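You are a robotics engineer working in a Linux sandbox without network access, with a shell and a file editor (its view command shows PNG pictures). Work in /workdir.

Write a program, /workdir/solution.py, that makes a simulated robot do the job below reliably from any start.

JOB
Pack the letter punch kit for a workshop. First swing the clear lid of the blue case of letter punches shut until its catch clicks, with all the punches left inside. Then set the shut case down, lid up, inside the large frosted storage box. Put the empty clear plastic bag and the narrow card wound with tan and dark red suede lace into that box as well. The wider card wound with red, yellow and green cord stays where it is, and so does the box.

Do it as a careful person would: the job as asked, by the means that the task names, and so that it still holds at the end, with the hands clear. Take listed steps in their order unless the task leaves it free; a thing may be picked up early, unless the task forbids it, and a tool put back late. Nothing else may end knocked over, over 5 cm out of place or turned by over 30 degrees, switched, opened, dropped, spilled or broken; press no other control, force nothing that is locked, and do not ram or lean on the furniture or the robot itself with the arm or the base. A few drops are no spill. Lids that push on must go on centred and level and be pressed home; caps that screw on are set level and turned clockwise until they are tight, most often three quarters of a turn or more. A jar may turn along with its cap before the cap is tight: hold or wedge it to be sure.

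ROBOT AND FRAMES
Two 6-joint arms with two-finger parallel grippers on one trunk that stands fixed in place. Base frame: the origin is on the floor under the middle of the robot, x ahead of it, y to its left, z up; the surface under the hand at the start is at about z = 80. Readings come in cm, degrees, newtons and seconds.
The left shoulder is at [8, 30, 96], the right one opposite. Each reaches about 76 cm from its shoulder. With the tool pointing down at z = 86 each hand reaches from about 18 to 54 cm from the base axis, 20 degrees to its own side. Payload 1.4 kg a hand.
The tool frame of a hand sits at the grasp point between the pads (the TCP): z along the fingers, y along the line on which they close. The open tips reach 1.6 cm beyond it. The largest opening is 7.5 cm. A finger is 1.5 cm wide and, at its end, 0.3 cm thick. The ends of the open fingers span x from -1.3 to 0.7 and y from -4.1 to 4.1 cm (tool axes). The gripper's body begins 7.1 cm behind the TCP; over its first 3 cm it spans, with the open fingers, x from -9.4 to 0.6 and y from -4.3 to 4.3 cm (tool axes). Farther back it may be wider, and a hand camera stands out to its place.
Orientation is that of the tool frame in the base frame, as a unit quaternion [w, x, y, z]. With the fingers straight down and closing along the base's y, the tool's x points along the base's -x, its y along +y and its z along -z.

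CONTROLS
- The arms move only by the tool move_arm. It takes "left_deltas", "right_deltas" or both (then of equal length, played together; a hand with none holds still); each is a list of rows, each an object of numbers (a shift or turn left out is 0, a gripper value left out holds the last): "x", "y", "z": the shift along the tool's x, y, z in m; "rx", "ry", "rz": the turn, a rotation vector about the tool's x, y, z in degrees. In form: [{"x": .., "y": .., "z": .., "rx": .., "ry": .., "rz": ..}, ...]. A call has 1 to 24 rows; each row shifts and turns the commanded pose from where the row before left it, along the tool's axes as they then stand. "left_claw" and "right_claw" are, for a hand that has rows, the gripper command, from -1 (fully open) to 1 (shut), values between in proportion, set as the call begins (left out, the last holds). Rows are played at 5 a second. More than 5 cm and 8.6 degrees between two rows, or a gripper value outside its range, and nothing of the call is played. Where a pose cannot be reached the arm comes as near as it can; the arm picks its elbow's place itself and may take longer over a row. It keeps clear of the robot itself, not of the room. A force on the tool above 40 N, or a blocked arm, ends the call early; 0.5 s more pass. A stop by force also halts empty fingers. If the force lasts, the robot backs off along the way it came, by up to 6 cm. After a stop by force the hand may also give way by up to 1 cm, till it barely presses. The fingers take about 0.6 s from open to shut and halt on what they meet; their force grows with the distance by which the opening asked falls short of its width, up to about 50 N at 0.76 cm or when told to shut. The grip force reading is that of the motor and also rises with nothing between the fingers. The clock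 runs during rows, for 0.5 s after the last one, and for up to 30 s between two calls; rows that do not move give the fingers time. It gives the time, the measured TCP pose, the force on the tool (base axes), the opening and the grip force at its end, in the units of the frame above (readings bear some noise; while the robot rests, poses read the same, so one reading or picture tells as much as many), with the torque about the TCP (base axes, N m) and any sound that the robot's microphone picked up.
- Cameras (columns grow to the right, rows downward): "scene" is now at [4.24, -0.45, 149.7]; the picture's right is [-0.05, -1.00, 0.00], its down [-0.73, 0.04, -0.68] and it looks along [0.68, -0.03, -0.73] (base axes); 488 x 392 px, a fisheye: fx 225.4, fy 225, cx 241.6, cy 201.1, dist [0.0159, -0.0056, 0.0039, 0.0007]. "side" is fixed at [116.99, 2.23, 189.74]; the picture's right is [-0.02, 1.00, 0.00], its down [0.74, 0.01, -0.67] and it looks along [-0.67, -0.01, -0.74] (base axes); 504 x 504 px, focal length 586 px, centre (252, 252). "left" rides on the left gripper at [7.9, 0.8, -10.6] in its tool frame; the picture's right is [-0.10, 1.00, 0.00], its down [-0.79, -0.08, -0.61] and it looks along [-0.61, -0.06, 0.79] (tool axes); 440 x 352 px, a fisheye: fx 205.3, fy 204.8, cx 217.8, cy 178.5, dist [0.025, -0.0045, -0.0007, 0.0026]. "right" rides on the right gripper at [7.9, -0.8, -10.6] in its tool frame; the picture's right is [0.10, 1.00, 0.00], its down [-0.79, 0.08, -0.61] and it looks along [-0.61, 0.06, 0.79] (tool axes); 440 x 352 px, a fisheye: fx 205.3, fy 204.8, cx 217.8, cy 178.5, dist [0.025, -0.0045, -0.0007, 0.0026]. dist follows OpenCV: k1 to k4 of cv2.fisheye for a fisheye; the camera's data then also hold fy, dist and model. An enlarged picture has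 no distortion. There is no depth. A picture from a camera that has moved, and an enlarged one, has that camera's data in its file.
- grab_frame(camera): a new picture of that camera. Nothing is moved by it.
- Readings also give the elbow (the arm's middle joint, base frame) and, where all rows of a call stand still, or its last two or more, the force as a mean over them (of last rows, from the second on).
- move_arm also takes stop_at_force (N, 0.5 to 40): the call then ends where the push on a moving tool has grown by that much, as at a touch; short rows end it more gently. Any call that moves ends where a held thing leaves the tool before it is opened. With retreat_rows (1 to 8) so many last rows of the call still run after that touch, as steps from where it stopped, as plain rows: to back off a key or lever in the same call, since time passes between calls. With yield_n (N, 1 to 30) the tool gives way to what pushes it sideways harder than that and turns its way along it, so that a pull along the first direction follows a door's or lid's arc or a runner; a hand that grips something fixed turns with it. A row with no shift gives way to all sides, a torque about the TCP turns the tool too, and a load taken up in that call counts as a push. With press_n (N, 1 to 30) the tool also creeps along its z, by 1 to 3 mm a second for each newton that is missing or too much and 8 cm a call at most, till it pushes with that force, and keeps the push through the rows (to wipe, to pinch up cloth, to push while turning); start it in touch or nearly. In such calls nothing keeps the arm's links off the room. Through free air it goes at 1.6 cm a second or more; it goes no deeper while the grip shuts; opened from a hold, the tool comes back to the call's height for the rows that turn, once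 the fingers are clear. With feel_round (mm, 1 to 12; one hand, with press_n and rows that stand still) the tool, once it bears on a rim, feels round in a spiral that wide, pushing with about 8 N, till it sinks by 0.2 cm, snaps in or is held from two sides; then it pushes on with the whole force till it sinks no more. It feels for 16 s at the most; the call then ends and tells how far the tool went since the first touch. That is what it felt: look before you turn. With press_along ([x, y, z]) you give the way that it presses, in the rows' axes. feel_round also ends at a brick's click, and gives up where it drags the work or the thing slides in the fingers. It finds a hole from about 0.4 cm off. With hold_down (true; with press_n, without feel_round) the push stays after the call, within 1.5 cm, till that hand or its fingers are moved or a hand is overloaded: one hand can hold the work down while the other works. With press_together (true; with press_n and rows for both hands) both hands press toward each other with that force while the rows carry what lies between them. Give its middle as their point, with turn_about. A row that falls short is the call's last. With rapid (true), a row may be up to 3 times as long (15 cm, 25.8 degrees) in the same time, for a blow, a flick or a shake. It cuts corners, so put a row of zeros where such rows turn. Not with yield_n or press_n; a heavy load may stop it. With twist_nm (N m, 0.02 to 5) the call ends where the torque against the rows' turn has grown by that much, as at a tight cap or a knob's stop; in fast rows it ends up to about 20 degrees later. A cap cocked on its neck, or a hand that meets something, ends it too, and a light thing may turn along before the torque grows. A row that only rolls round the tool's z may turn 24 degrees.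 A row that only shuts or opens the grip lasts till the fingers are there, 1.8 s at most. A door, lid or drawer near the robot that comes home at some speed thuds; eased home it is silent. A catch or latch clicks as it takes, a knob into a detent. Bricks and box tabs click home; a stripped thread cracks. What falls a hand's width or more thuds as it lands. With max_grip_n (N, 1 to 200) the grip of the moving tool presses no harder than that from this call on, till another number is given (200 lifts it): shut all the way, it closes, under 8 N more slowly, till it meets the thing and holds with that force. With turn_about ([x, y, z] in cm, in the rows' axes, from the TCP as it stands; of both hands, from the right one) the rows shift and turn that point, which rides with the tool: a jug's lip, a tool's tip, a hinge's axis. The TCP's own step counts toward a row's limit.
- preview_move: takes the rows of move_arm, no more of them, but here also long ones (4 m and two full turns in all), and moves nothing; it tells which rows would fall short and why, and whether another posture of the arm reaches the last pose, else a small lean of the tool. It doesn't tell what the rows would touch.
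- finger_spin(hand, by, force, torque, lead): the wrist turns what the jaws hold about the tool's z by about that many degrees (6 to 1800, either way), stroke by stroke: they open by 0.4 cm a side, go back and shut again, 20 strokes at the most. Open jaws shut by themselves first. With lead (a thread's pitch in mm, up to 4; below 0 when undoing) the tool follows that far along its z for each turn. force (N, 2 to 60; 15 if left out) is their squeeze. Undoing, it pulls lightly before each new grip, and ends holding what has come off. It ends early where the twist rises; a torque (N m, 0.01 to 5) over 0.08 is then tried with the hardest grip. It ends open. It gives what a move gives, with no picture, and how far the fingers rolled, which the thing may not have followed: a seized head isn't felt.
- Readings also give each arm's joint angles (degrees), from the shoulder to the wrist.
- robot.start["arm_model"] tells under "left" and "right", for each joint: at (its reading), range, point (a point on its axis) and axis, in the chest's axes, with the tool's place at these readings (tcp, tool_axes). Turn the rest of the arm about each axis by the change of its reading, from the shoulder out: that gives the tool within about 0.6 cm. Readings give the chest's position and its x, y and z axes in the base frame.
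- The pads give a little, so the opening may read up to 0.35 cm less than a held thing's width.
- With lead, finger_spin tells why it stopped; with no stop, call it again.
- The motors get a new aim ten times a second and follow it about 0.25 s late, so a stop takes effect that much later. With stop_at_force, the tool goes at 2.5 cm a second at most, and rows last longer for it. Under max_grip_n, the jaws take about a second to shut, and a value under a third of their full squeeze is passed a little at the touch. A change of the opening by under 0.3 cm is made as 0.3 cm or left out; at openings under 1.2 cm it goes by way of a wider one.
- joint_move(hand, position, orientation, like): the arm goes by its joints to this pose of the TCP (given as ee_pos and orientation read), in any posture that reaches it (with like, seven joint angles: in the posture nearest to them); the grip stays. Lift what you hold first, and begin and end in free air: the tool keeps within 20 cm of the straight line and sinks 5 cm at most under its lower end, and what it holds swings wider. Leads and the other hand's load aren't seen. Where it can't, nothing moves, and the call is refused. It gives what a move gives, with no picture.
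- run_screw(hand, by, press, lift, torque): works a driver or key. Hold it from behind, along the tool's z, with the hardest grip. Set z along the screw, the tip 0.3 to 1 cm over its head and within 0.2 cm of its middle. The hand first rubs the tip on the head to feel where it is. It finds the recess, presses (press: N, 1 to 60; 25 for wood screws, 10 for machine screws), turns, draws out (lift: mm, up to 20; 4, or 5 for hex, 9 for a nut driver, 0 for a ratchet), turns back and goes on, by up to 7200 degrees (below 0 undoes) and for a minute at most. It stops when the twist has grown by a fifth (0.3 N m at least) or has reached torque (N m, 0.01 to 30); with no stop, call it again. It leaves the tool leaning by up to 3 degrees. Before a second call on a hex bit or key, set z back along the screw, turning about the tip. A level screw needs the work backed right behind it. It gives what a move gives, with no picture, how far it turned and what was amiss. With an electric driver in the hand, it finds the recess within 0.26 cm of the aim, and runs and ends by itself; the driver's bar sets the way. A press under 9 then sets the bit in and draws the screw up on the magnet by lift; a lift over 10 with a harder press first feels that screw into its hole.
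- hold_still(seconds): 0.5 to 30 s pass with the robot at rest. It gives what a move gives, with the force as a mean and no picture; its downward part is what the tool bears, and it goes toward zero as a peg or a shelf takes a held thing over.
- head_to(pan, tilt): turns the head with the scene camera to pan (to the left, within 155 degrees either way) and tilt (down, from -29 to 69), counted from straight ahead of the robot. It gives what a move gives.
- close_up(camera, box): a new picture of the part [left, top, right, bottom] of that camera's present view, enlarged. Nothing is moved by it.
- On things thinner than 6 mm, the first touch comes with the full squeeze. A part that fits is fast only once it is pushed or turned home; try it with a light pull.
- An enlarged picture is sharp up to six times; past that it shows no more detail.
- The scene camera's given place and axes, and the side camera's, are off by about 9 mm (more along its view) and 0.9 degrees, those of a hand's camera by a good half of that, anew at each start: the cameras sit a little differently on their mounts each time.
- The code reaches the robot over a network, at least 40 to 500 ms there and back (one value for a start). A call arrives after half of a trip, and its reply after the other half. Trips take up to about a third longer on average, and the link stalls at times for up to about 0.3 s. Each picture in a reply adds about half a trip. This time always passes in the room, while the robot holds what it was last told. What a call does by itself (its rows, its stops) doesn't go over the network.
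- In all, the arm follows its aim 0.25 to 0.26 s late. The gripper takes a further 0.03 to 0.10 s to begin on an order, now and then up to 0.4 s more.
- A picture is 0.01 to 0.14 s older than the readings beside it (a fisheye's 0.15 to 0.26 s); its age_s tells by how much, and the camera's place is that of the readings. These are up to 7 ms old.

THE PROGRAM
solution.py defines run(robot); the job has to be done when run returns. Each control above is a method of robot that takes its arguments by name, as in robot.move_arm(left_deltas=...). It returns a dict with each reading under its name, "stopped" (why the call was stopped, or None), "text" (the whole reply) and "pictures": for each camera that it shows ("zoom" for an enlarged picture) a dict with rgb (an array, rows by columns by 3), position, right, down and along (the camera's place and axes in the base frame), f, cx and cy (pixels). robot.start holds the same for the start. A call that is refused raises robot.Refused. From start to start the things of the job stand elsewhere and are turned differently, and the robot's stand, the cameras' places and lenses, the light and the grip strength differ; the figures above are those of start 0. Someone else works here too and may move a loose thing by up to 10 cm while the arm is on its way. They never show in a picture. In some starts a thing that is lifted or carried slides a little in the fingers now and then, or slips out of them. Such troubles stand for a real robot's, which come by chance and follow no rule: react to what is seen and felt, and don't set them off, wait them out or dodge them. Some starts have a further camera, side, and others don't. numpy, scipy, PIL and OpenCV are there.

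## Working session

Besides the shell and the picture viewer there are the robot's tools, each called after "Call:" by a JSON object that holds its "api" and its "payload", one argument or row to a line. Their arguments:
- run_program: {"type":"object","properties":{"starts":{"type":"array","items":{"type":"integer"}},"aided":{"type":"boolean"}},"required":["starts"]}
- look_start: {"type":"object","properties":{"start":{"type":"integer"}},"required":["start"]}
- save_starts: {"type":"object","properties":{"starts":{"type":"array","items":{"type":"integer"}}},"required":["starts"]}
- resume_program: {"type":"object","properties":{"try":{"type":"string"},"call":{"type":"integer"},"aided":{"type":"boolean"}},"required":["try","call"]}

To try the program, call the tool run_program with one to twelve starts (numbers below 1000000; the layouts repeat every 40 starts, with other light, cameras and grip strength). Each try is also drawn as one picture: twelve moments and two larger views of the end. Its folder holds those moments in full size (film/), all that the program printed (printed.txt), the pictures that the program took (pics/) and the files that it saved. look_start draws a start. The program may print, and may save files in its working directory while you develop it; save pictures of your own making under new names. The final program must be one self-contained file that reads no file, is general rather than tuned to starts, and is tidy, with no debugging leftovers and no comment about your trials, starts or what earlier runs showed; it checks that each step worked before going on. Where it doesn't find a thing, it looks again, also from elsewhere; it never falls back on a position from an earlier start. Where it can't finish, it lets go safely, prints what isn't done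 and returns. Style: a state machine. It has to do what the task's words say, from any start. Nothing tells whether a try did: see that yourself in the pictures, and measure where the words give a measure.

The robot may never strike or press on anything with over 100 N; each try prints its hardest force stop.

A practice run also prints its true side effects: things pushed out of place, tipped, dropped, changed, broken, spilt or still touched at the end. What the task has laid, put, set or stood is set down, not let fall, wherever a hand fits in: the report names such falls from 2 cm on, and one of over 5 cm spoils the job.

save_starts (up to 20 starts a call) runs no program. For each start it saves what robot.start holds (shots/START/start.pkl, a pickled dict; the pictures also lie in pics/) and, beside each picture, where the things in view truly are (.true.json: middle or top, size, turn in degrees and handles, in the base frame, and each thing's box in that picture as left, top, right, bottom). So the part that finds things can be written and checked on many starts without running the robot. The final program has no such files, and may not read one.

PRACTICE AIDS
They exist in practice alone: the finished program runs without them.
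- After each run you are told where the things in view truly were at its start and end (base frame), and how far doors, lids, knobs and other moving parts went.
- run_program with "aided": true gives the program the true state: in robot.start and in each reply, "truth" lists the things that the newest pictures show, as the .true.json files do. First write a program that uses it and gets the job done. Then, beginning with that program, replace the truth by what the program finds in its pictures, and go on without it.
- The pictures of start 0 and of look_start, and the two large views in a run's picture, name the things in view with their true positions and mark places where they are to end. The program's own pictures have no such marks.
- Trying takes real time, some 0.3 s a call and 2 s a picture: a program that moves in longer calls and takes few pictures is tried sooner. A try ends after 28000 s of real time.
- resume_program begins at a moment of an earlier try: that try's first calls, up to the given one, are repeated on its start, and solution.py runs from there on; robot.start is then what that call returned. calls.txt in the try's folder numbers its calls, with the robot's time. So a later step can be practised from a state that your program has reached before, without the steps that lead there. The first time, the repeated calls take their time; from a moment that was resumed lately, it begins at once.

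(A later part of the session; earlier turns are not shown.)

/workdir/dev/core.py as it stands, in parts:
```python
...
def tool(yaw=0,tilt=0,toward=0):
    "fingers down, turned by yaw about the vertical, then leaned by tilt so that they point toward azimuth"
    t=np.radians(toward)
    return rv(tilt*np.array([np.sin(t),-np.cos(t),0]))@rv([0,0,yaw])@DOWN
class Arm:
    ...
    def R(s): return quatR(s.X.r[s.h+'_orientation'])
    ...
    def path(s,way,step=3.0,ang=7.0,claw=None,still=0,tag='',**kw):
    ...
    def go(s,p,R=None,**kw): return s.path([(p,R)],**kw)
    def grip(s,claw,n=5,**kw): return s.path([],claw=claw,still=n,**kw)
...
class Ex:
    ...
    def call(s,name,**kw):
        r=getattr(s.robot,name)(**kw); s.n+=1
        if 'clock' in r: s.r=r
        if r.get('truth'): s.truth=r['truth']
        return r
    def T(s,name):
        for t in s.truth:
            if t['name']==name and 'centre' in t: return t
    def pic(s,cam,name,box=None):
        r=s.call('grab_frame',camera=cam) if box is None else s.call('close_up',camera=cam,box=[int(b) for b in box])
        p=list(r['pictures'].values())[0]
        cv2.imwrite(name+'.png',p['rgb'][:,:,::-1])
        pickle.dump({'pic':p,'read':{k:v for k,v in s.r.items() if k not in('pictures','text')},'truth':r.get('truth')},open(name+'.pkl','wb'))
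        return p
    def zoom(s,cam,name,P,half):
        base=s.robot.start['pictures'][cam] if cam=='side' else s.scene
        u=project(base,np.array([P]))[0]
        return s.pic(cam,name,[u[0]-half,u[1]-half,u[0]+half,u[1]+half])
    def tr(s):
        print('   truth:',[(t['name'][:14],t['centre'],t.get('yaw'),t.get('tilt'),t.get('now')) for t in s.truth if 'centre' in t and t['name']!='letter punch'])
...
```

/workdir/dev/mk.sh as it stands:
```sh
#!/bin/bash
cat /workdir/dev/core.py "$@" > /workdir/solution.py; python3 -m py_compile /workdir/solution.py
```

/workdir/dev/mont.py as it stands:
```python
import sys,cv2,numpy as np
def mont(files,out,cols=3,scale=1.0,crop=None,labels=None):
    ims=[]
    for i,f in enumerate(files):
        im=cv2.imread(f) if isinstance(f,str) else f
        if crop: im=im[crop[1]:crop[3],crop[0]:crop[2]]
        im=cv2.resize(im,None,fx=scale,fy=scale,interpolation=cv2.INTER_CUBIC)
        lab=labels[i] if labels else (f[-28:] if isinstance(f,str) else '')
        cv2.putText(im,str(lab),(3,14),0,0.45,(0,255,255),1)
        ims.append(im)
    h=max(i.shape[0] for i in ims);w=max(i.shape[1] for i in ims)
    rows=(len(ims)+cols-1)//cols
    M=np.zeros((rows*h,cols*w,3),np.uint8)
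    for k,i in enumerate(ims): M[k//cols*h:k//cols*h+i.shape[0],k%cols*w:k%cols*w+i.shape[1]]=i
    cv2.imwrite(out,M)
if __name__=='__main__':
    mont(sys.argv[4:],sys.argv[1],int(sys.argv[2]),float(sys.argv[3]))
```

Call:
{"api": "run_program", "payload": {
  "starts": [0],
  "aided": true
}}

```text
start 0: the program ran to its end; ended at 30 s after 26 calls; force stops 0; side effects: none; picture: runs/004_start0/film.png
truly, at the start (base frame, cm): punch case lid middle [49.1, 5.0, 85.7], turned to 105.0 degrees (shut 0.0, open 105.0); letter punch case middle [42.3, 5.0, 81.4], turned -90.0 degrees; frosted storage box top [37.9, -24.3, 80.3], turned -93.0 degrees; clear cord bag middle [42.5, 24.0, 81.2]; frosted storage box middle [37.9, -24.3, 85.2], turned -93.0 degrees; suede lace card middle [33.9, 41.3, 81.2], turned -62.0 degrees; letter punch middle [40.5, 12.5, 82.6], turned -90.0 degrees; letter punch middle [42.5, 12.5, 82.6], turned -90.0 degrees; letter punch middle [44.5, 12.5, 82.6], turned -90.0 degrees; letter punch middle [40.5, 11.0, 82.6], turned -90.0 degrees; letter punch middle [42.5, 11.0, 82.6], turned -90.0 degrees; letter punch middle [44.5, 11.0, 82.6], turned -90.0 degrees; letter punch middle [40.5, 9.5, 82.6], turned -90.0 degrees; letter punch middle [42.5, 9.5, 82.6], turned -90.0 degrees; letter punch middle [44.5, 9.5, 82.6], turned -90.0 degrees; letter punch middle [40.5, 8.0, 82.6], turned -90.0 degrees
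truly, at the end (base frame, cm): punch case lid middle [49.1, 5.0, 85.7], turned to 105.0 degrees (shut 0.0, open 105.0); letter punch case middle [42.3, 5.0, 81.4], turned -90.0 degrees; frosted storage box top [37.9, -24.3, 80.3], turned -93.0 degrees; clear cord bag middle [42.5, 24.0, 81.2]; frosted storage box middle [37.9, -24.3, 85.2], turned -93.0 degrees; suede lace card middle [33.9, 41.3, 81.2], turned -62.0 degrees; letter punch middle [42.5, 12.5, 82.6], turned -90.0 degrees; letter punch middle [40.5, 12.5, 82.6], turned -90.0 degrees; letter punch middle [44.5, 12.5, 82.6], turned -90.0 degrees; letter punch middle [42.5, 11.0, 82.6], turned -90.0 degrees; letter punch middle [40.5, 11.0, 82.6], turned -90.0 degrees; letter punch middle [44.5, 11.0, 82.6], turned -90.0 degrees; letter punch middle [42.5, 9.5, 82.6], turned -90.0 degrees; letter punch middle [40.5, 9.5, 82.6], turned -90.0 degrees; letter punch middle [44.5, 9.5, 82.6], turned -90.0 degrees; letter punch middle [42.5, 8.0, 82.6], turned -90.0 degrees
truly, parts that move: punch case lid turns from 0 (shut) to 105 (open) degrees: 105 at the start, 105 to 105 on the way, 105 at the end
[1] zero t=1.1 left p=[39.68 29.94 88.65] dp=[ 0.   -0.02  0.  ] dR=[-0.   0.  -0.1] F=[ 0.7 -0.4  0.4] w=7.49 g=0.0  
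[2] zero t=2.1 left p=[39.68 29.94 88.65] dp=[ 0.   -0.02  0.  ] dR=[-0.   0.  -0.1] F=[ 0.2 -0.5 -0.3] w=7.49 g=0.0  
[3] zero t=3.2 left p=[39.68 29.94 88.65] dp=[ 0.   -0.02  0.  ] dR=[-0.   0.  -0.1] F=[ 0.9 -0.3  0. ] w=7.49 g=0.2  
[4] up t=4.5 left p=[39.71 29.96 96.09] dp=[ 0.03  0.   -0.56] dR=[ 0.1  1.  -0.1] F=[-2.5 -0.4 -2.5] w=7.49 g=0.1  
[5] up t=5.8 right p=[ 39.84 -30.07  96.84] dp=[-0.08 -0.01 -0.74] dR=[0.  0.9 0. ] F=[-0.3  0.4 -3.4] w=7.49 g=0.0  
[6] zero t=6.9 left p=[39.76 29.92 96.16] dp=[ 0.08 -0.04 -0.49] dR=[ 0.   0.9 -0.1] F=[-0.8 -1.  -2.3] w=7.49 g=0.0  
[7] zero t=8.0 left p=[39.77 29.92 96.16] dp=[ 0.09 -0.04 -0.49] dR=[ 0.   0.9 -0.1] F=[-0.5 -0.8 -1.3] w=7.49 g=0.1  
[8] small t=8.9 left p=[40.02 29.92 96.38] dp=[ 0.14 -0.04 -0.27] dR=[ 0.   0.2 -0.1] F=[-2.6 -0.1 -1.3] w=7.49 g=0.0  
[9] small t=9.8 left p=[40.12 29.9  96.6 ] dp=[ 0.04 -0.06 -0.05] dR=[ 0.1 -0.  -0.1] F=[-4.2  0.  -2.1] w=7.49 g=0.0  
[10] small t=10.7 left p=[40.27 29.97 96.77] dp=[-0.01  0.01  0.12] dR=[-0.  -0.3 -0. ] F=[-5.6 -0.2 -2.1] w=7.49 g=0.0  
[13] show t=16.0 left p=[39.77 18.11 99.86] dp=[-0.23  0.11 -0.14] dR=[ 0.6  0.1 -0. ] F=[-5.1 -2.5 -3.1] w=7.49 g=0.2  
[16] show t=19.9 left p=[ 39.89  17.97 100.12] dp=[-0.11 -0.03  0.12] dR=[ 0.5 -0.8 -0.5] F=[2.5 1.1 2. ] w=7.49 g=0.0  
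[19] shut t=23.0 left p=[ 39.95  18.01 100.05] dp=[-0.05  0.01  0.05] dR=[ 0.5 -0.6 -0.2] F=[1.7 0.5 1.5] w=0.0 g=35.4  
[22] open t=25.7 left p=[ 39.9   18.03 100.  ] dp=[-0.1   0.03  0.  ] dR=[ 0.5 -0.3 -0.2] F=[-0.9 -1.3  1. ] w=7.46 g=0.1  
[24] end t=29.5 left p=[42.27 21.03 85.71] dp=[-0.03  0.03 -0.29] dR=[-0.2  0.8  0.2] F=[1.3 1.  0.2] w=7.46 g=0.0
```

```bash
cd /workdir; python3 dev/mont.py view/a.png 3 1.0 runs/004_start0/g{1,2,3,4,5,6,7,8,9}.png
```

```text
(no output)
```

View /workdir/view/a.png

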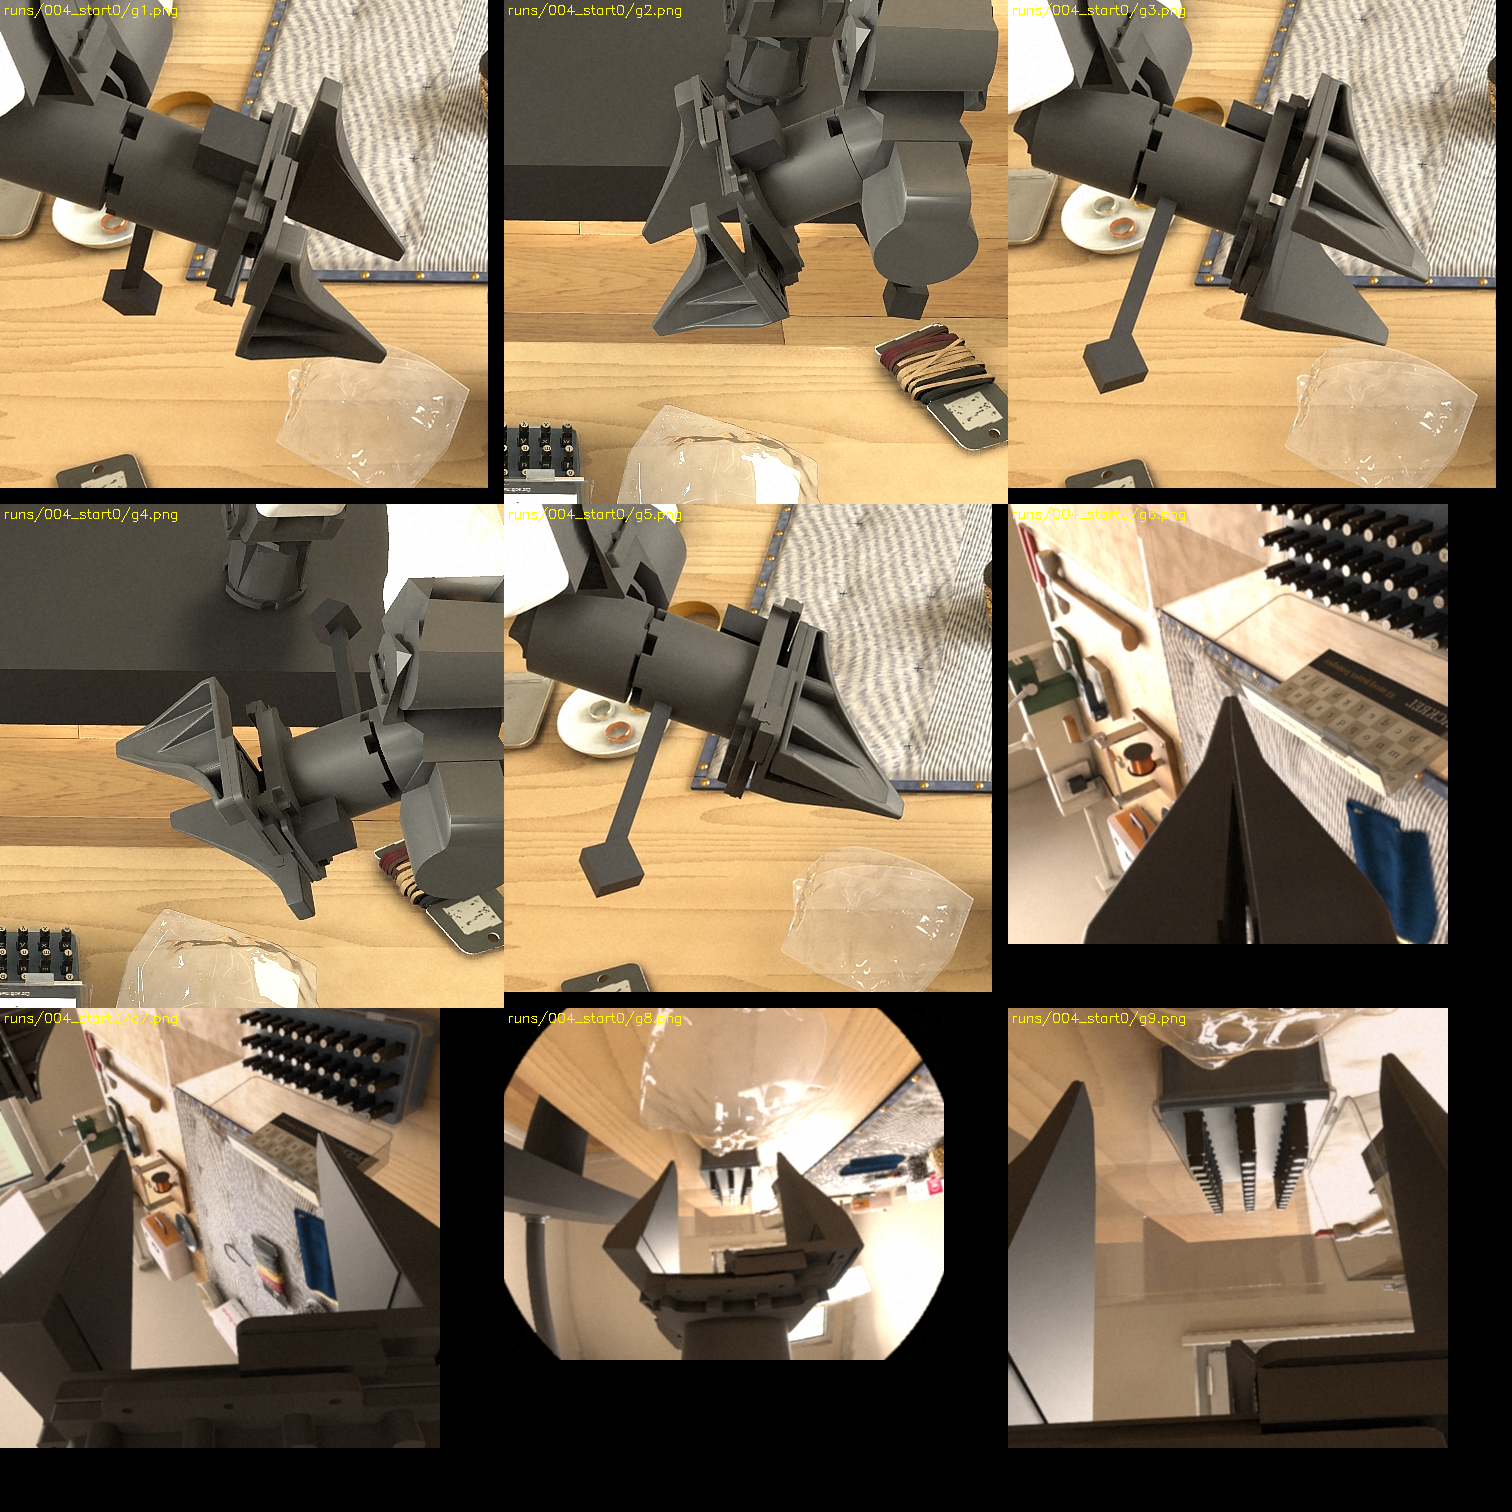

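```bash
cd /workdir; cat > dev/e2.py <<'E'
def run(robot):
    X=Ex(robot);L,R=X.L,X.Rt
    L.go(L.cp+[0,0,8],tag='up',claw=1); R.go(R.cp+[0,0,9],tag='up')
    X.call('head_to',pan=0,tilt=60); X.scene=X.pic('scene','s0')
    c=np.array(X.T('letter punch case')['centre']); piv=c+[3.9,0,1.2]
    def lid(th,a,b,y=3): t=np.radians(th); return piv+[-a*np.cos(t)+b*np.sin(t),y,a*np.sin(t)+b*np.cos(t)]
    Rr=tool(-20,22,-20); tip=Rr[:,2]*1.6
    def st(n):
        X.zoom('scene',n,c+[2,0,4],45); X.tr()
    L.go(lid(105,5,5.5)-tip+[0,0,6],Rr,tag='above')
    L.go(lid(105,5,5.5)-tip,Rr,tag='behind'); st('a1')
    for th in (90,75,60,45,30,15):
        L.go(lid(th,5,3.8)-tip,Rr,step=1.0,tag=f'th{th}'); st(f'a{th}')
    L.go(lid(0,5.8,5)-tip,Rr,step=1.0,tag='over'); st('a2')
    for b in (4,3.5,3,2.5,2,1.5,1):
        s=L.go(lid(0,5.8,b)-tip,Rr,step=0.3,tag=f'b{b}'); X.pic('left','tmp'); X.tr()
        if 'click' in X.r['text'] or s: break
    st('a3')
    L.go(L.cp+[0,0,8],tag='up'); st('a4')
    L.go([42.3,21,86],tool(-90,45,-90),tag='end',claw=-1); X.pic('left','g9',[150,130,290,270]);X.zoom('side','g2',c+[0,0,3],55)
E
dev/mk.sh dev/e2.py
```

```text
(no output)
```

Call:
{"api": "run_program", "payload": {
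  "starts": [0],
  "aided": true
}}

```text
start 0: the program ran to its end; ended at 30 s after 35 calls; force stops 0; side effects: none; picture: runs/005_start0/film.png
truly, at the start (base frame, cm): punch case lid middle [49.1, 5.0, 85.7], turned to 105.0 degrees (shut 0.0, open 105.0); letter punch case middle [42.3, 5.0, 81.4], turned -90.0 degrees; frosted storage box top [37.9, -24.3, 80.3], turned -93.0 degrees; clear cord bag middle [42.5, 24.0, 81.2]; frosted storage box middle [37.9, -24.3, 85.2], turned -93.0 degrees; suede lace card middle [33.9, 41.3, 81.2], turned -62.0 degrees; letter punch middle [40.5, 12.5, 82.6], turned -90.0 degrees; letter punch middle [42.5, 12.5, 82.6], turned -90.0 degrees; letter punch middle [44.5, 12.5, 82.6], turned -90.0 degrees; letter punch middle [40.5, 11.0, 82.6], turned -90.0 degrees; letter punch middle [42.5, 11.0, 82.6], turned -90.0 degrees; letter punch middle [44.5, 11.0, 82.6], turned -90.0 degrees; letter punch middle [40.5, 9.5, 82.6], turned -90.0 degrees; letter punch middle [42.5, 9.5, 82.6], turned -90.0 degrees; letter punch middle [44.5, 9.5, 82.6], turned -90.0 degrees; letter punch middle [40.5, 8.0, 82.6], turned -90.0 degrees
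truly, at the end (base frame, cm): punch case lid middle [42.5, 5.0, 84.7], turned to -0.0 degrees (shut 0.0, open 105.0); letter punch case middle [42.3, 5.0, 81.4], turned -90.0 degrees; frosted storage box top [37.9, -24.3, 80.3], turned -93.0 degrees; clear cord bag middle [42.5, 24.0, 81.2]; frosted storage box middle [37.9, -24.3, 85.2], turned -93.0 degrees; suede lace card middle [33.9, 41.3, 81.2], turned -62.0 degrees; letter punch middle [42.5, 12.5, 82.6], turned -90.0 degrees; letter punch middle [40.5, 12.5, 82.6], turned -90.0 degrees; letter punch middle [44.5, 12.5, 82.6], turned -90.0 degrees; letter punch middle [44.5, 11.0, 82.6], turned -90.0 degrees; letter punch middle [44.5, 9.5, 82.6], turned -90.0 degrees; letter punch middle [44.5, 8.0, 82.6], turned -90.0 degrees; letter punch middle [44.5, 6.5, 82.6], turned -90.0 degrees; letter punch middle [44.5, 5.0, 82.6], turned -90.0 degrees; letter punch middle [44.5, 3.5, 82.6], turned -90.0 degrees; letter punch middle [42.5, 2.0, 82.6], turned -90.0 degrees
truly, parts that move: punch case lid turns from 0 (shut) to 105 (open) degrees: 105 at the start, -0 to 105 on the way, -0 at the end
e)]
[22] b4 t=19.7 left p=[39.6   8.31 88.12] dp=[-0.24  0.11  0.04] dR=[ 0.2  0.8 -0.3] F=[ 3.4 -1.7  0.5] w=0.0 g=38.7  
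   truth: [('punch case lid', [42.8, 5.0, 85.2], None, None, 7.9), ('letter punch c', [42.3, 5.0, 81.4], -90.0, 0, None), ('clear cord bag', [42.5, 24.0, 81.2], None, None, None), ('frosted storag', [37.9, -24.3, 85.2], -93.0, 0, None), ('suede lace car', [33.9, 41.3, 81.2], -62.0, 0, None)]
[24] b3.5 t=21.1 left p=[39.63  8.28 87.88] dp=[-0.21  0.08  0.3 ] dR=[ 0.1  0.6 -0.3] F=[-0.5  0.8  1.3] w=0.0 g=38.6  
   truth: [('punch case lid', [42.7, 5.0, 85.0], None, None, 5.6), ('letter punch c', [42.3, 5.0, 81.4], -90.0, 0, None), ('clear cord bag', [42.5, 24.0, 81.2], None, None, None), ('frosted storag', [37.9, -24.3, 85.2], -93.0, 0, None), ('suede lace car', [33.9, 41.3, 81.2], -62.0, 0, None)]
[26] b3 t=22.4 left p=[39.86  8.2  87.66] dp=[ 0.02 -0.    0.58] dR=[-0.3 -0.1 -0.1] F=[-4.2  1.2  1.8] w=0.0 g=39.0  
   truth: [('punch case lid', [42.6, 5.0, 85.0], None, None, 4.3), ('letter punch c', [42.3, 5.0, 81.4], -90.0, 0, None), ('clear cord bag', [42.5, 24.0, 81.2], None, None, None), ('frosted storag', [37.9, -24.3, 85.2], -93.0, 0, None), ('suede lace car', [33.9, 41.3, 81.2], -62.0, 0, None)]
[28] b2.5 t=23.9 left p=[39.83  8.14 87.2 ] dp=[-0.01 -0.06  0.62] dR=[-0.5 -0.3 -0.3] F=[-0.1  1.5  2. ] w=0.0 g=38.5  ['heard: click']
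   truth: [('punch case lid', [42.5, 5.0, 84.7], None, None, -0.0), ('letter punch c', [42.3, 5.0, 81.4], -90.0, 0, None), ('clear cord bag', [42.5, 24.0, 81.2], None, None, None), ('frosted storag', [37.9, -24.3, 85.2], -93.0, 0, None), ('suede lace car', [33.9, 41.3, 81.2], -62.0, 0, None)]
   truth: [('punch case lid', [42.5, 5.0, 84.7], None, None, -0.0), ('letter punch c', [42.3, 5.0, 81.4], -90.0, 0, None), ('clear cord bag', [42.5, 24.0, 81.2], None, None, None), ('frosted storag', [37.9, -24.3, 85.2], -93.0, 0, None), ('suede lace car', [33.9, 41.3, 81.2], -62.0, 0, None)]
[31] up t=25.7 left p=[39.64  8.25 93.83] dp=[-0.2   0.05 -0.75] dR=[ 0.3  0.9 -0.2] F=[ 0.3  1.5 -2.8] w=0.0 g=38.0  
   truth: [('punch case lid', [42.5, 5.0, 84.7], None, None, -0.0), ('letter punch c', [42.3, 5.0, 81.4], -90.0, 0, None), ('clear cord bag', [42.5, 24.0, 81.2], None, None, None), ('frosted storag', [37.9, -24.3, 85.2], -93.0, 0, None), ('suede lace car', [33.9, 41.3, 81.2], -62.0, 0, None)]
[33] end t=28.9 left p=[42.09 21.11 86.04] dp=[-0.21  0.11  0.04] dR=[ 0.5 -0.3  0.2] F=[-6.1 -1.3  0.2] w=7.49 g=0.1
```

```bash
cd /workdir; cut -c1-150 runs/005_start0/printed.txt | head -22; python3 dev/mont.py view/a.png 4 0.8 runs/005_start0/{a1,a75,a45,a15,a3,a4,g9,g2}.png
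```

```text
[1] up t=1.2 left p=[39.63 29.98 95.95] dp=[-0.05  0.02 -0.7 ] dR=[ 0.1  0.9 -0.1] F=[-2.4 -0.2 -2.1] w=0.0 g=38.2  
[2] up t=2.5 right p=[ 39.85 -30.08  96.9 ] dp=[-0.07 -0.02 -0.68] dR=[0.  0.9 0. ] F=[-0.1  0.1 -2.4] w=7.49 g=0.0  
[5] above t=6.7 left p=[52.    8.43 93.7 ] dp=[-0.24  0.23  0.21] dR=[0.  0.2 0.1] F=[-7.   3.8 -1.5] w=0.0 g=38.6  
[6] behind t=7.8 left p=[52.5   8.06 88.44] dp=[ 0.26 -0.14  0.95] dR=[-0.5 -0.8 -0. ] F=[ 4.6 -1.7  1.9] w=0.0 g=38.6  
   truth: [('punch case lid', [49.1, 5.0, 85.7], None, None, 105.0), ('letter punch c', [42.3, 5.0, 81.4], -90.0, 0, None), ('clear cord bag', [42.5, 
[8] th90 t=9.6 left p=[50.09  8.17 88.93] dp=[ 0.65 -0.03 -0.15] dR=[-0.3 -0.9  0. ] F=[10.6 -3.9  0.9] w=0.0 g=38.4  
   truth: [('punch case lid', [48.1, 5.0, 86.5], None, None, 87.6), ('letter punch c', [42.3, 5.0, 81.4], -90.0, 0, None), ('clear cord bag', [42.5, 2
[10] th75 t=10.9 left p=[48.32  8.22 89.45] dp=[ 0.31  0.02 -0.45] dR=[ 0.  -0.  -0.2] F=[ 5.2 -3.1  0.7] w=0.0 g=38.9  
   truth: [('punch case lid', [47.1, 5.0, 86.8], None, None, 74.0), ('letter punch c', [42.3, 5.0, 81.4], -90.0, 0, None), ('clear cord bag', [42.5, 2
[12] th60 t=12.3 left p=[46.51  8.23 89.89] dp=[ 0.08  0.03 -0.42] dR=[ 0.2  0.4 -0.2] F=[ 6.9 -3.6  1.4] w=0.0 g=38.9  
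   truth: [('punch case lid', [46.1, 5.0, 86.9], None, None, 59.7), ('letter punch c', [42.3, 5.0, 81.4], -90.0, 0, None), ('clear cord bag', [42.5, 2
[14] th45 t=13.7 left p=[44.88  8.24 89.96] dp=[ 0.09  0.04 -0.35] dR=[ 0.2  0.5 -0. ] F=[ 6.8 -3.3  0.5] w=0.0 g=37.9  
   truth: [('punch case lid', [45.0, 5.0, 86.7], None, None, 45.2), ('letter punch c', [42.3, 5.0, 81.4], -90.0, 0, None), ('clear cord bag', [42.5, 2
[16] th30 t=15.1 left p=[43.23  8.27 89.58] dp=[ 0.02  0.07 -0.29] dR=[ 0.3  0.8 -0.3] F=[ 8.3 -3.5  0.8] w=0.0 g=39.0  
   truth: [('punch case lid', [44.0, 5.0, 86.3], None, None, 30.9), ('letter punch c', [42.3, 5.0, 81.4], -90.0, 0, None), ('clear cord bag', [42.5, 2
[18] th15 t=16.5 left p=[41.84  8.35 88.8 ] dp=[ 0.05  0.15 -0.25] dR=[ 0.3  0.9 -0.3] F=[ 5.8 -3.6 -0.3] w=0.0 g=38.8  
   truth: [('punch case lid', [43.2, 5.0, 85.7], None, None, 17.1), ('letter punch c', [42.3, 5.0, 81.4], -90.0, 0, None), ('clear cord bag', [42.5, 2
[20] over t=17.9 left p=[39.83  8.27 88.88] dp=[-0.01  0.07 -0.2 ] dR=[ 0.3  0.8 -0.3] F=[ 6.2 -2.9  0.1] w=0.0 g=38.3  
   truth: [('punch case lid', [43.0, 5.0, 85.5], None, None, 13.1), ('letter punch c', [42.3, 5.0, 81.4], -90.0, 0, None), ('clear cord bag', [42.5, 2
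[22] b4 t=19.7 left p=[39.6   8.31 88.12] dp=[-0.24  0.11  0.04] dR=[ 0.2  0.8 -0.3] F=[ 3.4 -1.7  0.5] w=0.0 g=38.7  
   truth: [('punch case lid', [42.8, 5.0, 85.2], None, None, 7.9), ('letter punch c', [42.3, 5.0, 81.4], -90.0, 0, None), ('clear cord bag', [42.5, 24
[24] b3.5 t=21.1 left p=[39.63  8.28 87.88] dp=[-0.21  0.08  0.3 ] dR=[ 0.1  0.6 -0.3] F=[-0.5  0.8  1.3] w=0.0 g=38.6  
```

View /workdir/view/a.png

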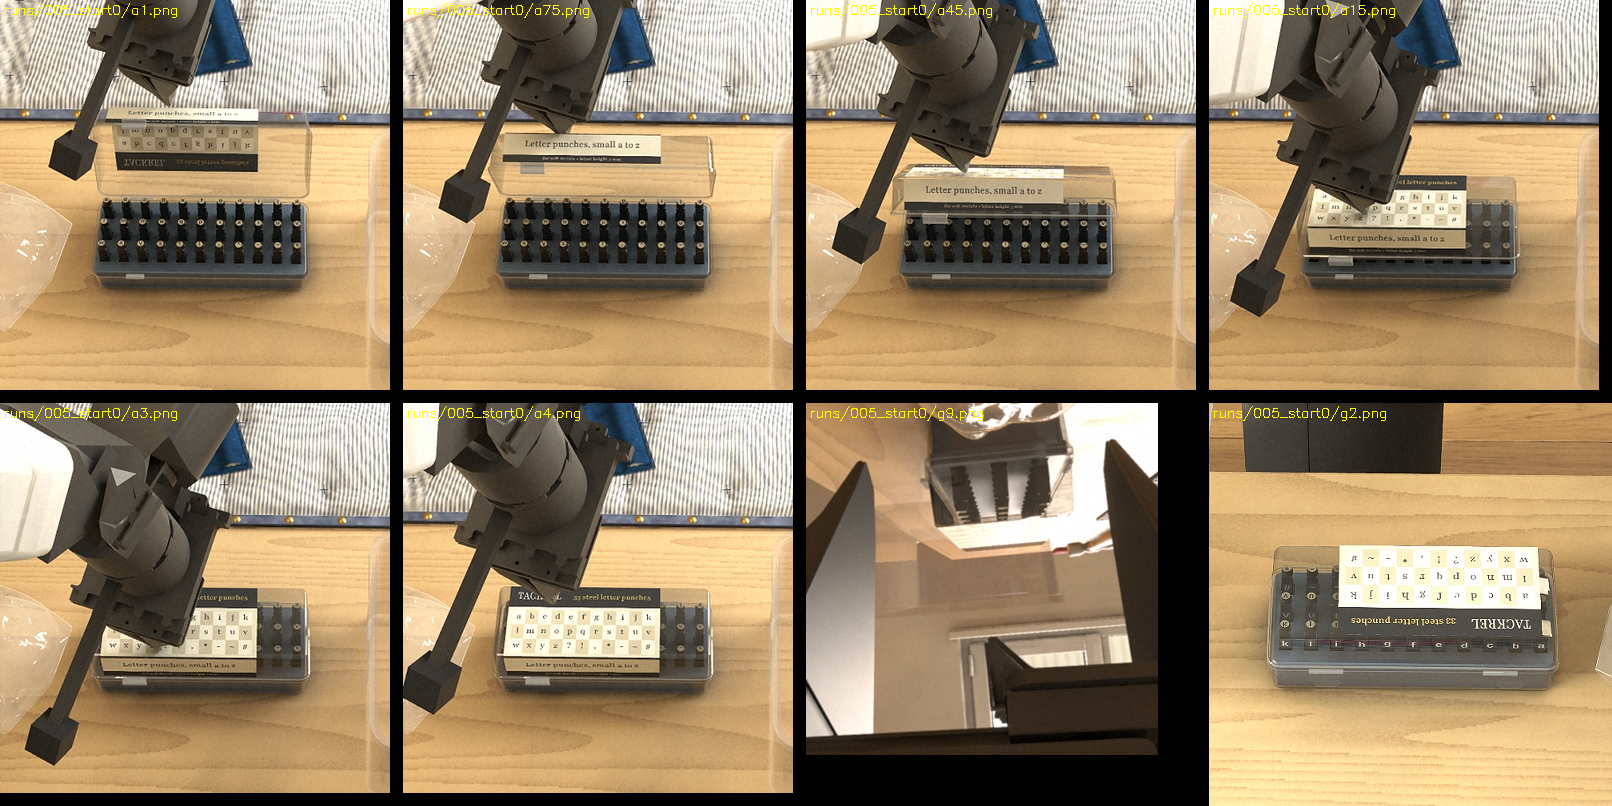

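```bash
cd /workdir; python3 - <<'E'
import cv2,sys
sys.path.insert(0,'dev')
from mont import mont
a=cv2.imread('runs/005_start0/g9.png')[0:220,110:370]; a=cv2.resize(a,None,fx=3,fy=3,interpolation=cv2.INTER_CUBIC)
b=cv2.imread('runs/004_start0/g9.png')[10:230,130:390]; b=cv2.resize(b,None,fx=3,fy=3,interpolation=cv2.INTER_CUBIC)
c=cv2.imread('runs/005_start0/g2.png')[150:390,60:460]; c=cv2.resize(c,None,fx=1.95,fy=1.95,interpolation=cv2.INTER_CUBIC)
d=cv2.imread('runs/005_start0/a4.png')[200:380,100:400]; d=cv2.resize(d,None,fx=2.6,fy=2.6,interpolation=cv2.INTER_CUBIC)
mont([a,b,c,d],'view/a.png',2)
E
```

```text
(no output)
```

View /workdir/view/a.png

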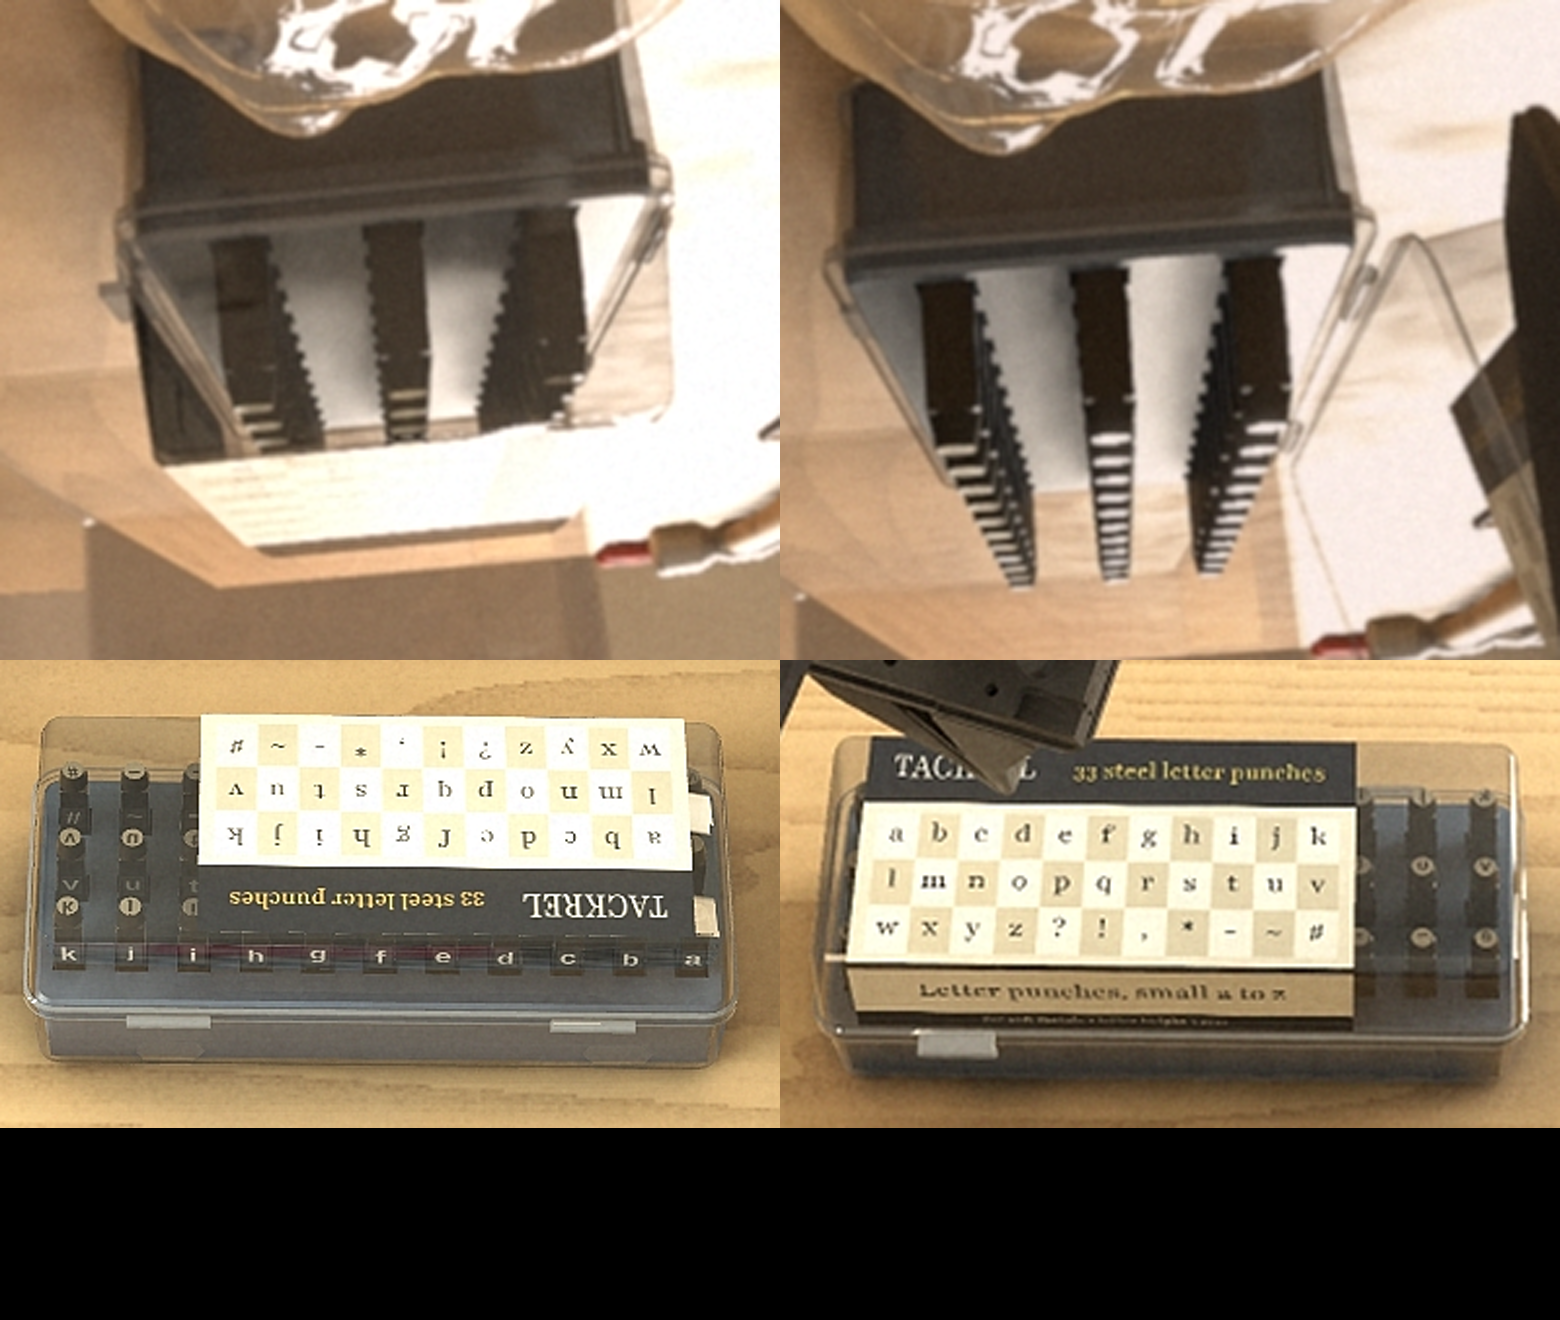

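```bash
cd /workdir
cat > dev/e3.py <<'E'
def shutlid(X,c):
    L=X.L; piv=c+[3.9,0,1.2]
    def lid(th,a,b,y=3): t=np.radians(th); return piv+[-a*np.cos(t)+b*np.sin(t),y,a*np.sin(t)+b*np.cos(t)]
    Rr=tool(-20,22,-20); tip=Rr[:,2]*1.6
    L.go(lid(105,5,5.5)-tip+[0,0,6],Rr,tag='above',claw=1)
    L.path([(lid(105,5,5.5)-tip,Rr)]+[(lid(th,5,3.8)-tip,Rr) for th in (90,75,60,45,30,15)]+[(lid(0,5.5,4)-tip,Rr)],step=1.5,tag='arc')
    L.go(lid(0,5.5,2)-tip,Rr,step=0.3,tag='press')
    L.go(L.cp+[0,0,8],tag='up')
    L.go([35,35,97],tool(0,10,0),tag='away',claw=-1)
def run(robot):
    X=Ex(robot);L,R=X.L,X.Rt
    L.go(L.cp+[0,0,8],tag='up'); R.go(R.cp+[0,0,9],tag='up')
    X.call('head_to',pan=0,tilt=60); X.scene=X.pic('scene','s0')
    c=np.array(X.T('letter punch case')['centre'])
    X.zoom('scene','o1',c+[2,0,4],38);X.zoom('side','o2',c+[0,0,3],48)
    shutlid(X,c)
    X.zoom('scene','c1',c+[2,0,4],38);X.zoom('side','c2',c+[0,0,3],48)
    g=c+[0.2,0,0]; Rr=tool(90,12,90)
    R.go([*g[:2],95],tool(90,25,90),tag='above'); X.pic('right','h95'); X.pic('right','z95',[130,60,310,240])
    for z in (91,89,88):
        R.go([*g[:2],z],Rr,tag=f'z{z}',step=1.5); X.pic('right',f'z{z}',[130,60,310,240])
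    X.zoom('scene','c3',c+[0,-5,6],60);X.zoom('side','c4',c+[0,-5,6],80)
    for z in (86,84.5,83.3):
        R.go([*g[:2],z],Rr,tag=f'z{z}',step=0.5); X.pic('right',f'z{z}',[130,60,310,240]); X.tr()
    X.zoom('scene','c5',c+[0,-5,6],60);X.zoom('side','c6',c+[0,-5,6],80)
    R.grip(1,tag='shut'); X.pic('right','zs',[130,60,310,240]); X.tr()
    R.go(R.cp+[0,0,5],tag='lift',step=1);X.pic('right','zl',[130,60,310,240]); X.tr()
    R.go(R.cp+[-4,-5,7],tag='lift',step=1);X.pic('right','zl2',[130,60,310,240]); X.tr()
    X.zoom('scene','c7',R.p,60);X.zoom('side','c8',R.p,80)
E
dev/mk.sh dev/e3.py
```

```text
(no output)
```

Call:
{"api": "run_program", "payload": {
  "starts": [0],
  "aided": true
}}

```text
start 0: the program ran to its end; ended at 41 s after 40 calls; force stops 0; side effects: punch case lid is still touched; picture: runs/006_start0/film.png
truly, at the start (base frame, cm): punch case lid middle [49.1, 5.0, 85.7], turned to 105.0 degrees (shut 0.0, open 105.0); letter punch case middle [42.3, 5.0, 81.4], turned -90.0 degrees; frosted storage box top [37.9, -24.3, 80.3], turned -93.0 degrees; clear cord bag middle [42.5, 24.0, 81.2]; frosted storage box middle [37.9, -24.3, 85.2], turned -93.0 degrees; suede lace card middle [33.9, 41.3, 81.2], turned -62.0 degrees; letter punch middle [40.5, 12.5, 82.6], turned -90.0 degrees; letter punch middle [42.5, 12.5, 82.6], turned -90.0 degrees; letter punch middle [44.5, 12.5, 82.6], turned -90.0 degrees; letter punch middle [40.5, 11.0, 82.6], turned -90.0 degrees; letter punch middle [42.5, 11.0, 82.6], turned -90.0 degrees; letter punch middle [44.5, 11.0, 82.6], turned -90.0 degrees; letter punch middle [40.5, 9.5, 82.6], turned -90.0 degrees; letter punch middle [42.5, 9.5, 82.6], turned -90.0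 degrees; letter punch middle [44.5, 9.5, 82.6], turned -90.0 degrees; letter punch middle [40.5, 8.0, 82.6], turned -90.0 degrees
truly, at the end (base frame, cm): punch case lid middle [38.6, 0.6, 94.3], turned to 0.1 degrees (shut 0.0, open 105.0); letter punch case middle [38.3, 0.5, 91.0], turned -89.0 degrees; frosted storage box top [37.9, -24.4, 80.3], turned -93.0 degrees; clear cord bag middle [42.5, 24.0, 81.2]; frosted storage box middle [37.9, -24.4, 85.2], turned -93.0 degrees; suede lace card middle [33.9, 41.3, 81.2], turned -62.0 degrees; letter punch middle [38.6, -1.0, 92.3], turned -89.0 degrees; letter punch middle [38.6, 0.5, 92.2], turned -89.0 degrees; letter punch middle [38.6, -2.5, 92.3], turned -89.0 degrees; letter punch middle [40.6, -0.9, 92.2], turned -89.0 degrees; letter punch middle [36.6, -1.0, 92.3], turned -89.0 degrees; letter punch middle [40.6, 0.6, 92.2], turned -89.0 degrees; letter punch middle [36.5, 0.5, 92.3], turned -89.0 degrees; letter punch middle [38.5, 2.1, 92.2], turned -89.0 degrees; letter punch middle [40.6, -2.4, 92.3], turned -89.0 degrees; letter punch middle [36.6, -2.5, 92.3], turned -89.0 degrees
truly, parts that move: punch case lid turns from 0 (shut) to 105 (open) degrees: 105 at the start, -0 to 105 on the way, 0.1 at the end
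] w=7.49 g=0.1  
[25] z86 t=29.3 right p=[42.19  4.81 85.7 ] dp=[-0.31 -0.19 -0.3 ] dR=[0.4 0.7 0.1] F=[-0.9 -2.6 -0.8] w=7.49 g=0.0  
   truth: [('punch case lid', [42.5, 5.0, 84.7], None, None, -0.0), ('letter punch c', [42.3, 5.0, 81.4], -90.0, 0, None), ('clear cord bag', [42.5, 24.0, 81.2], None, None, None), ('frosted storag', [37.9, -24.3, 85.2], -93.0, 0, None), ('suede lace car', [33.9, 41.3, 81.2], -62.0, 0, None)]
[27] z84.5 t=30.9 right p=[42.23  4.91 84.46] dp=[-0.27 -0.09 -0.04] dR=[0.6 0.7 0.1] F=[4.5 4.2 1.4] w=7.49 g=0.0  
   truth: [('punch case lid', [42.5, 5.0, 84.7], None, None, -0.0), ('letter punch c', [42.3, 5.0, 81.4], -90.0, 0, None), ('clear cord bag', [42.5, 24.0, 81.2], None, None, None), ('frosted storag', [37.9, -24.3, 85.2], -93.0, 0, None), ('suede lace car', [33.9, 41.3, 81.2], -62.0, 0, None)]
[29] z83.3 t=32.5 right p=[42.22  5.01 83.29] dp=[-0.28  0.01 -0.01] dR=[ 0.7  0.7 -0. ] F=[5.  3.8 0.2] w=7.49 g=0.0  
   truth: [('punch case lid', [42.5, 5.0, 84.7], None, None, -0.0), ('letter punch c', [42.3, 5.0, 81.4], -90.0, 0, None), ('clear cord bag', [42.5, 24.0, 81.2], None, None, None), ('frosted storag', [37.9, -24.3, 85.2], -93.0, 0, None), ('suede lace car', [33.9, 41.3, 81.2], -62.0, 0, None)]
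[33] shut t=35.3 right p=[42.16  4.97 83.19] dp=[-0.34 -0.03 -0.11] dR=[ 0.8  0.8 -0.2] F=[ 2.2  2.  -1.3] w=7.1 g=49.6  
   truth: [('punch case lid', [42.5, 5.0, 84.7], None, None, -0.0), ('letter punch c', [42.3, 5.0, 81.4], -90.0, 0, None), ('clear cord bag', [42.5, 24.0, 81.2], None, None, None), ('frosted storag', [37.9, -24.3, 85.2], -93.0, 0, None), ('suede lace car', [33.9, 41.3, 81.2], -62.0, 0, None)]
[35] lift t=37.3 right p=[41.89  4.65 86.73] dp=[-0.61 -0.35 -1.57] dR=[-0.1  1.8 -0.1] F=[-9.1 -8.5 -8. ] w=7.1 g=49.7  
   truth: [('punch case lid', [42.3, 4.8, 88.1], None, None, 0.1), ('letter punch c', [42.1, 4.7, 84.9], -90.0, 1, None), ('clear cord bag', [42.5, 24.0, 81.2], None, None, None), ('frosted storag', [37.9, -24.3, 85.2], -93.0, 0, None), ('suede lace car', [33.9, 41.3, 81.2], -62.0, 0, None)]
[37] lift t=40.3 right p=[38.26  0.14 92.82] dp=[-0.24  0.14 -2.48] dR=[-0.8  2.1  0.1] F=[ 5.5  6.  -4.7] w=7.1 g=49.8  
   truth: [('punch case lid', [38.6, 0.6, 94.3], None, None, 0.1), ('letter punch c', [38.3, 0.5, 91.0], -89.0, 2, None), ('clear cord bag', [42.5, 24.0, 81.2], None, None, None), ('frosted storag', [37.9, -24.4, 85.2], -93.0, 0, None), ('suede lace car', [33.9, 41.3, 81.2], -62.0, 0, None)]
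```

```bash
cd /workdir; grep -v truth runs/006_start0/printed.txt | cut -c1-150 | sed -n 3,12p; python3 dev/mont.py view/a.png 4 0.85 runs/006_start0/{z95,z91,z89,z88,z86,z83.3,zs,zl2,c5,c6,c7,c8}.png
```

```text
[7] above t=7.4 left p=[52.17  8.3  93.83] dp=[-0.07  0.1   0.34] dR=[-0.6 -0.  -0.2] F=[-10.7   5.4  -2.9] w=0.0 g=35.5  
[8] arc t=11.9 left p=[40.06  8.34 87.76] dp=[-0.08  0.14 -0.32] dR=[ 0.1  0.8 -0.3] F=[ 4.8 -2.2 -0.2] w=0.0 g=35.4  
[9] press t=14.0 left p=[40.08  8.22 87.11] dp=[-0.06  0.02  1.03] dR=[-0.4  0.  -0.4] F=[ 2.2 -0.7  6.9] w=0.0 g=35.5  ['heard: click']
[10] up t=15.3 left p=[39.86  8.31 93.54] dp=[-0.28  0.11 -0.54] dR=[-0.   0.7 -0.4] F=[-4.1  2.6 -2.4] w=0.0 g=36.2  
[11] away t=17.9 left p=[34.87 34.95 97.1 ] dp=[-0.13 -0.05  0.1 ] dR=[0.3 0.  0.1] F=[-5.4 -1.6 -1.6] w=7.46 g=0.1  
[14] above t=22.2 right p=[42.7   4.95 95.54] dp=[ 0.2  -0.05  0.54] dR=[ 0.3 -0.7 -0.6] F=[4.5 2.5 2.1] w=7.49 g=0.1  
[17] z91 t=24.3 right p=[44.75  6.93 92.45] dp=[2.25 1.93 1.45] dR=[ 6.7 -5.8  0. ] F=[-4.1 -4.5 -1.9] w=7.49 g=0.0  ['right hand out of reach, approa
[19] z89 t=25.7 right p=[42.34  4.7  88.39] dp=[-0.16 -0.3  -0.61] dR=[-0.1  1.1  0. ] F=[11.1  9.   1.2] w=7.49 g=0.1  
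[21] z88 t=26.9 right p=[42.36  4.81 87.56] dp=[-0.14 -0.19 -0.44] dR=[0.3 0.9 0.1] F=[7.5 7.1 0.7] w=7.49 g=0.1  
[25] z86 t=29.3 right p=[42.19  4.81 85.7 ] dp=[-0.31 -0.19 -0.3 ] dR=[0.4 0.7 0.1] F=[-0.9 -2.6 -0.8] w=7.49 g=0.0  
```

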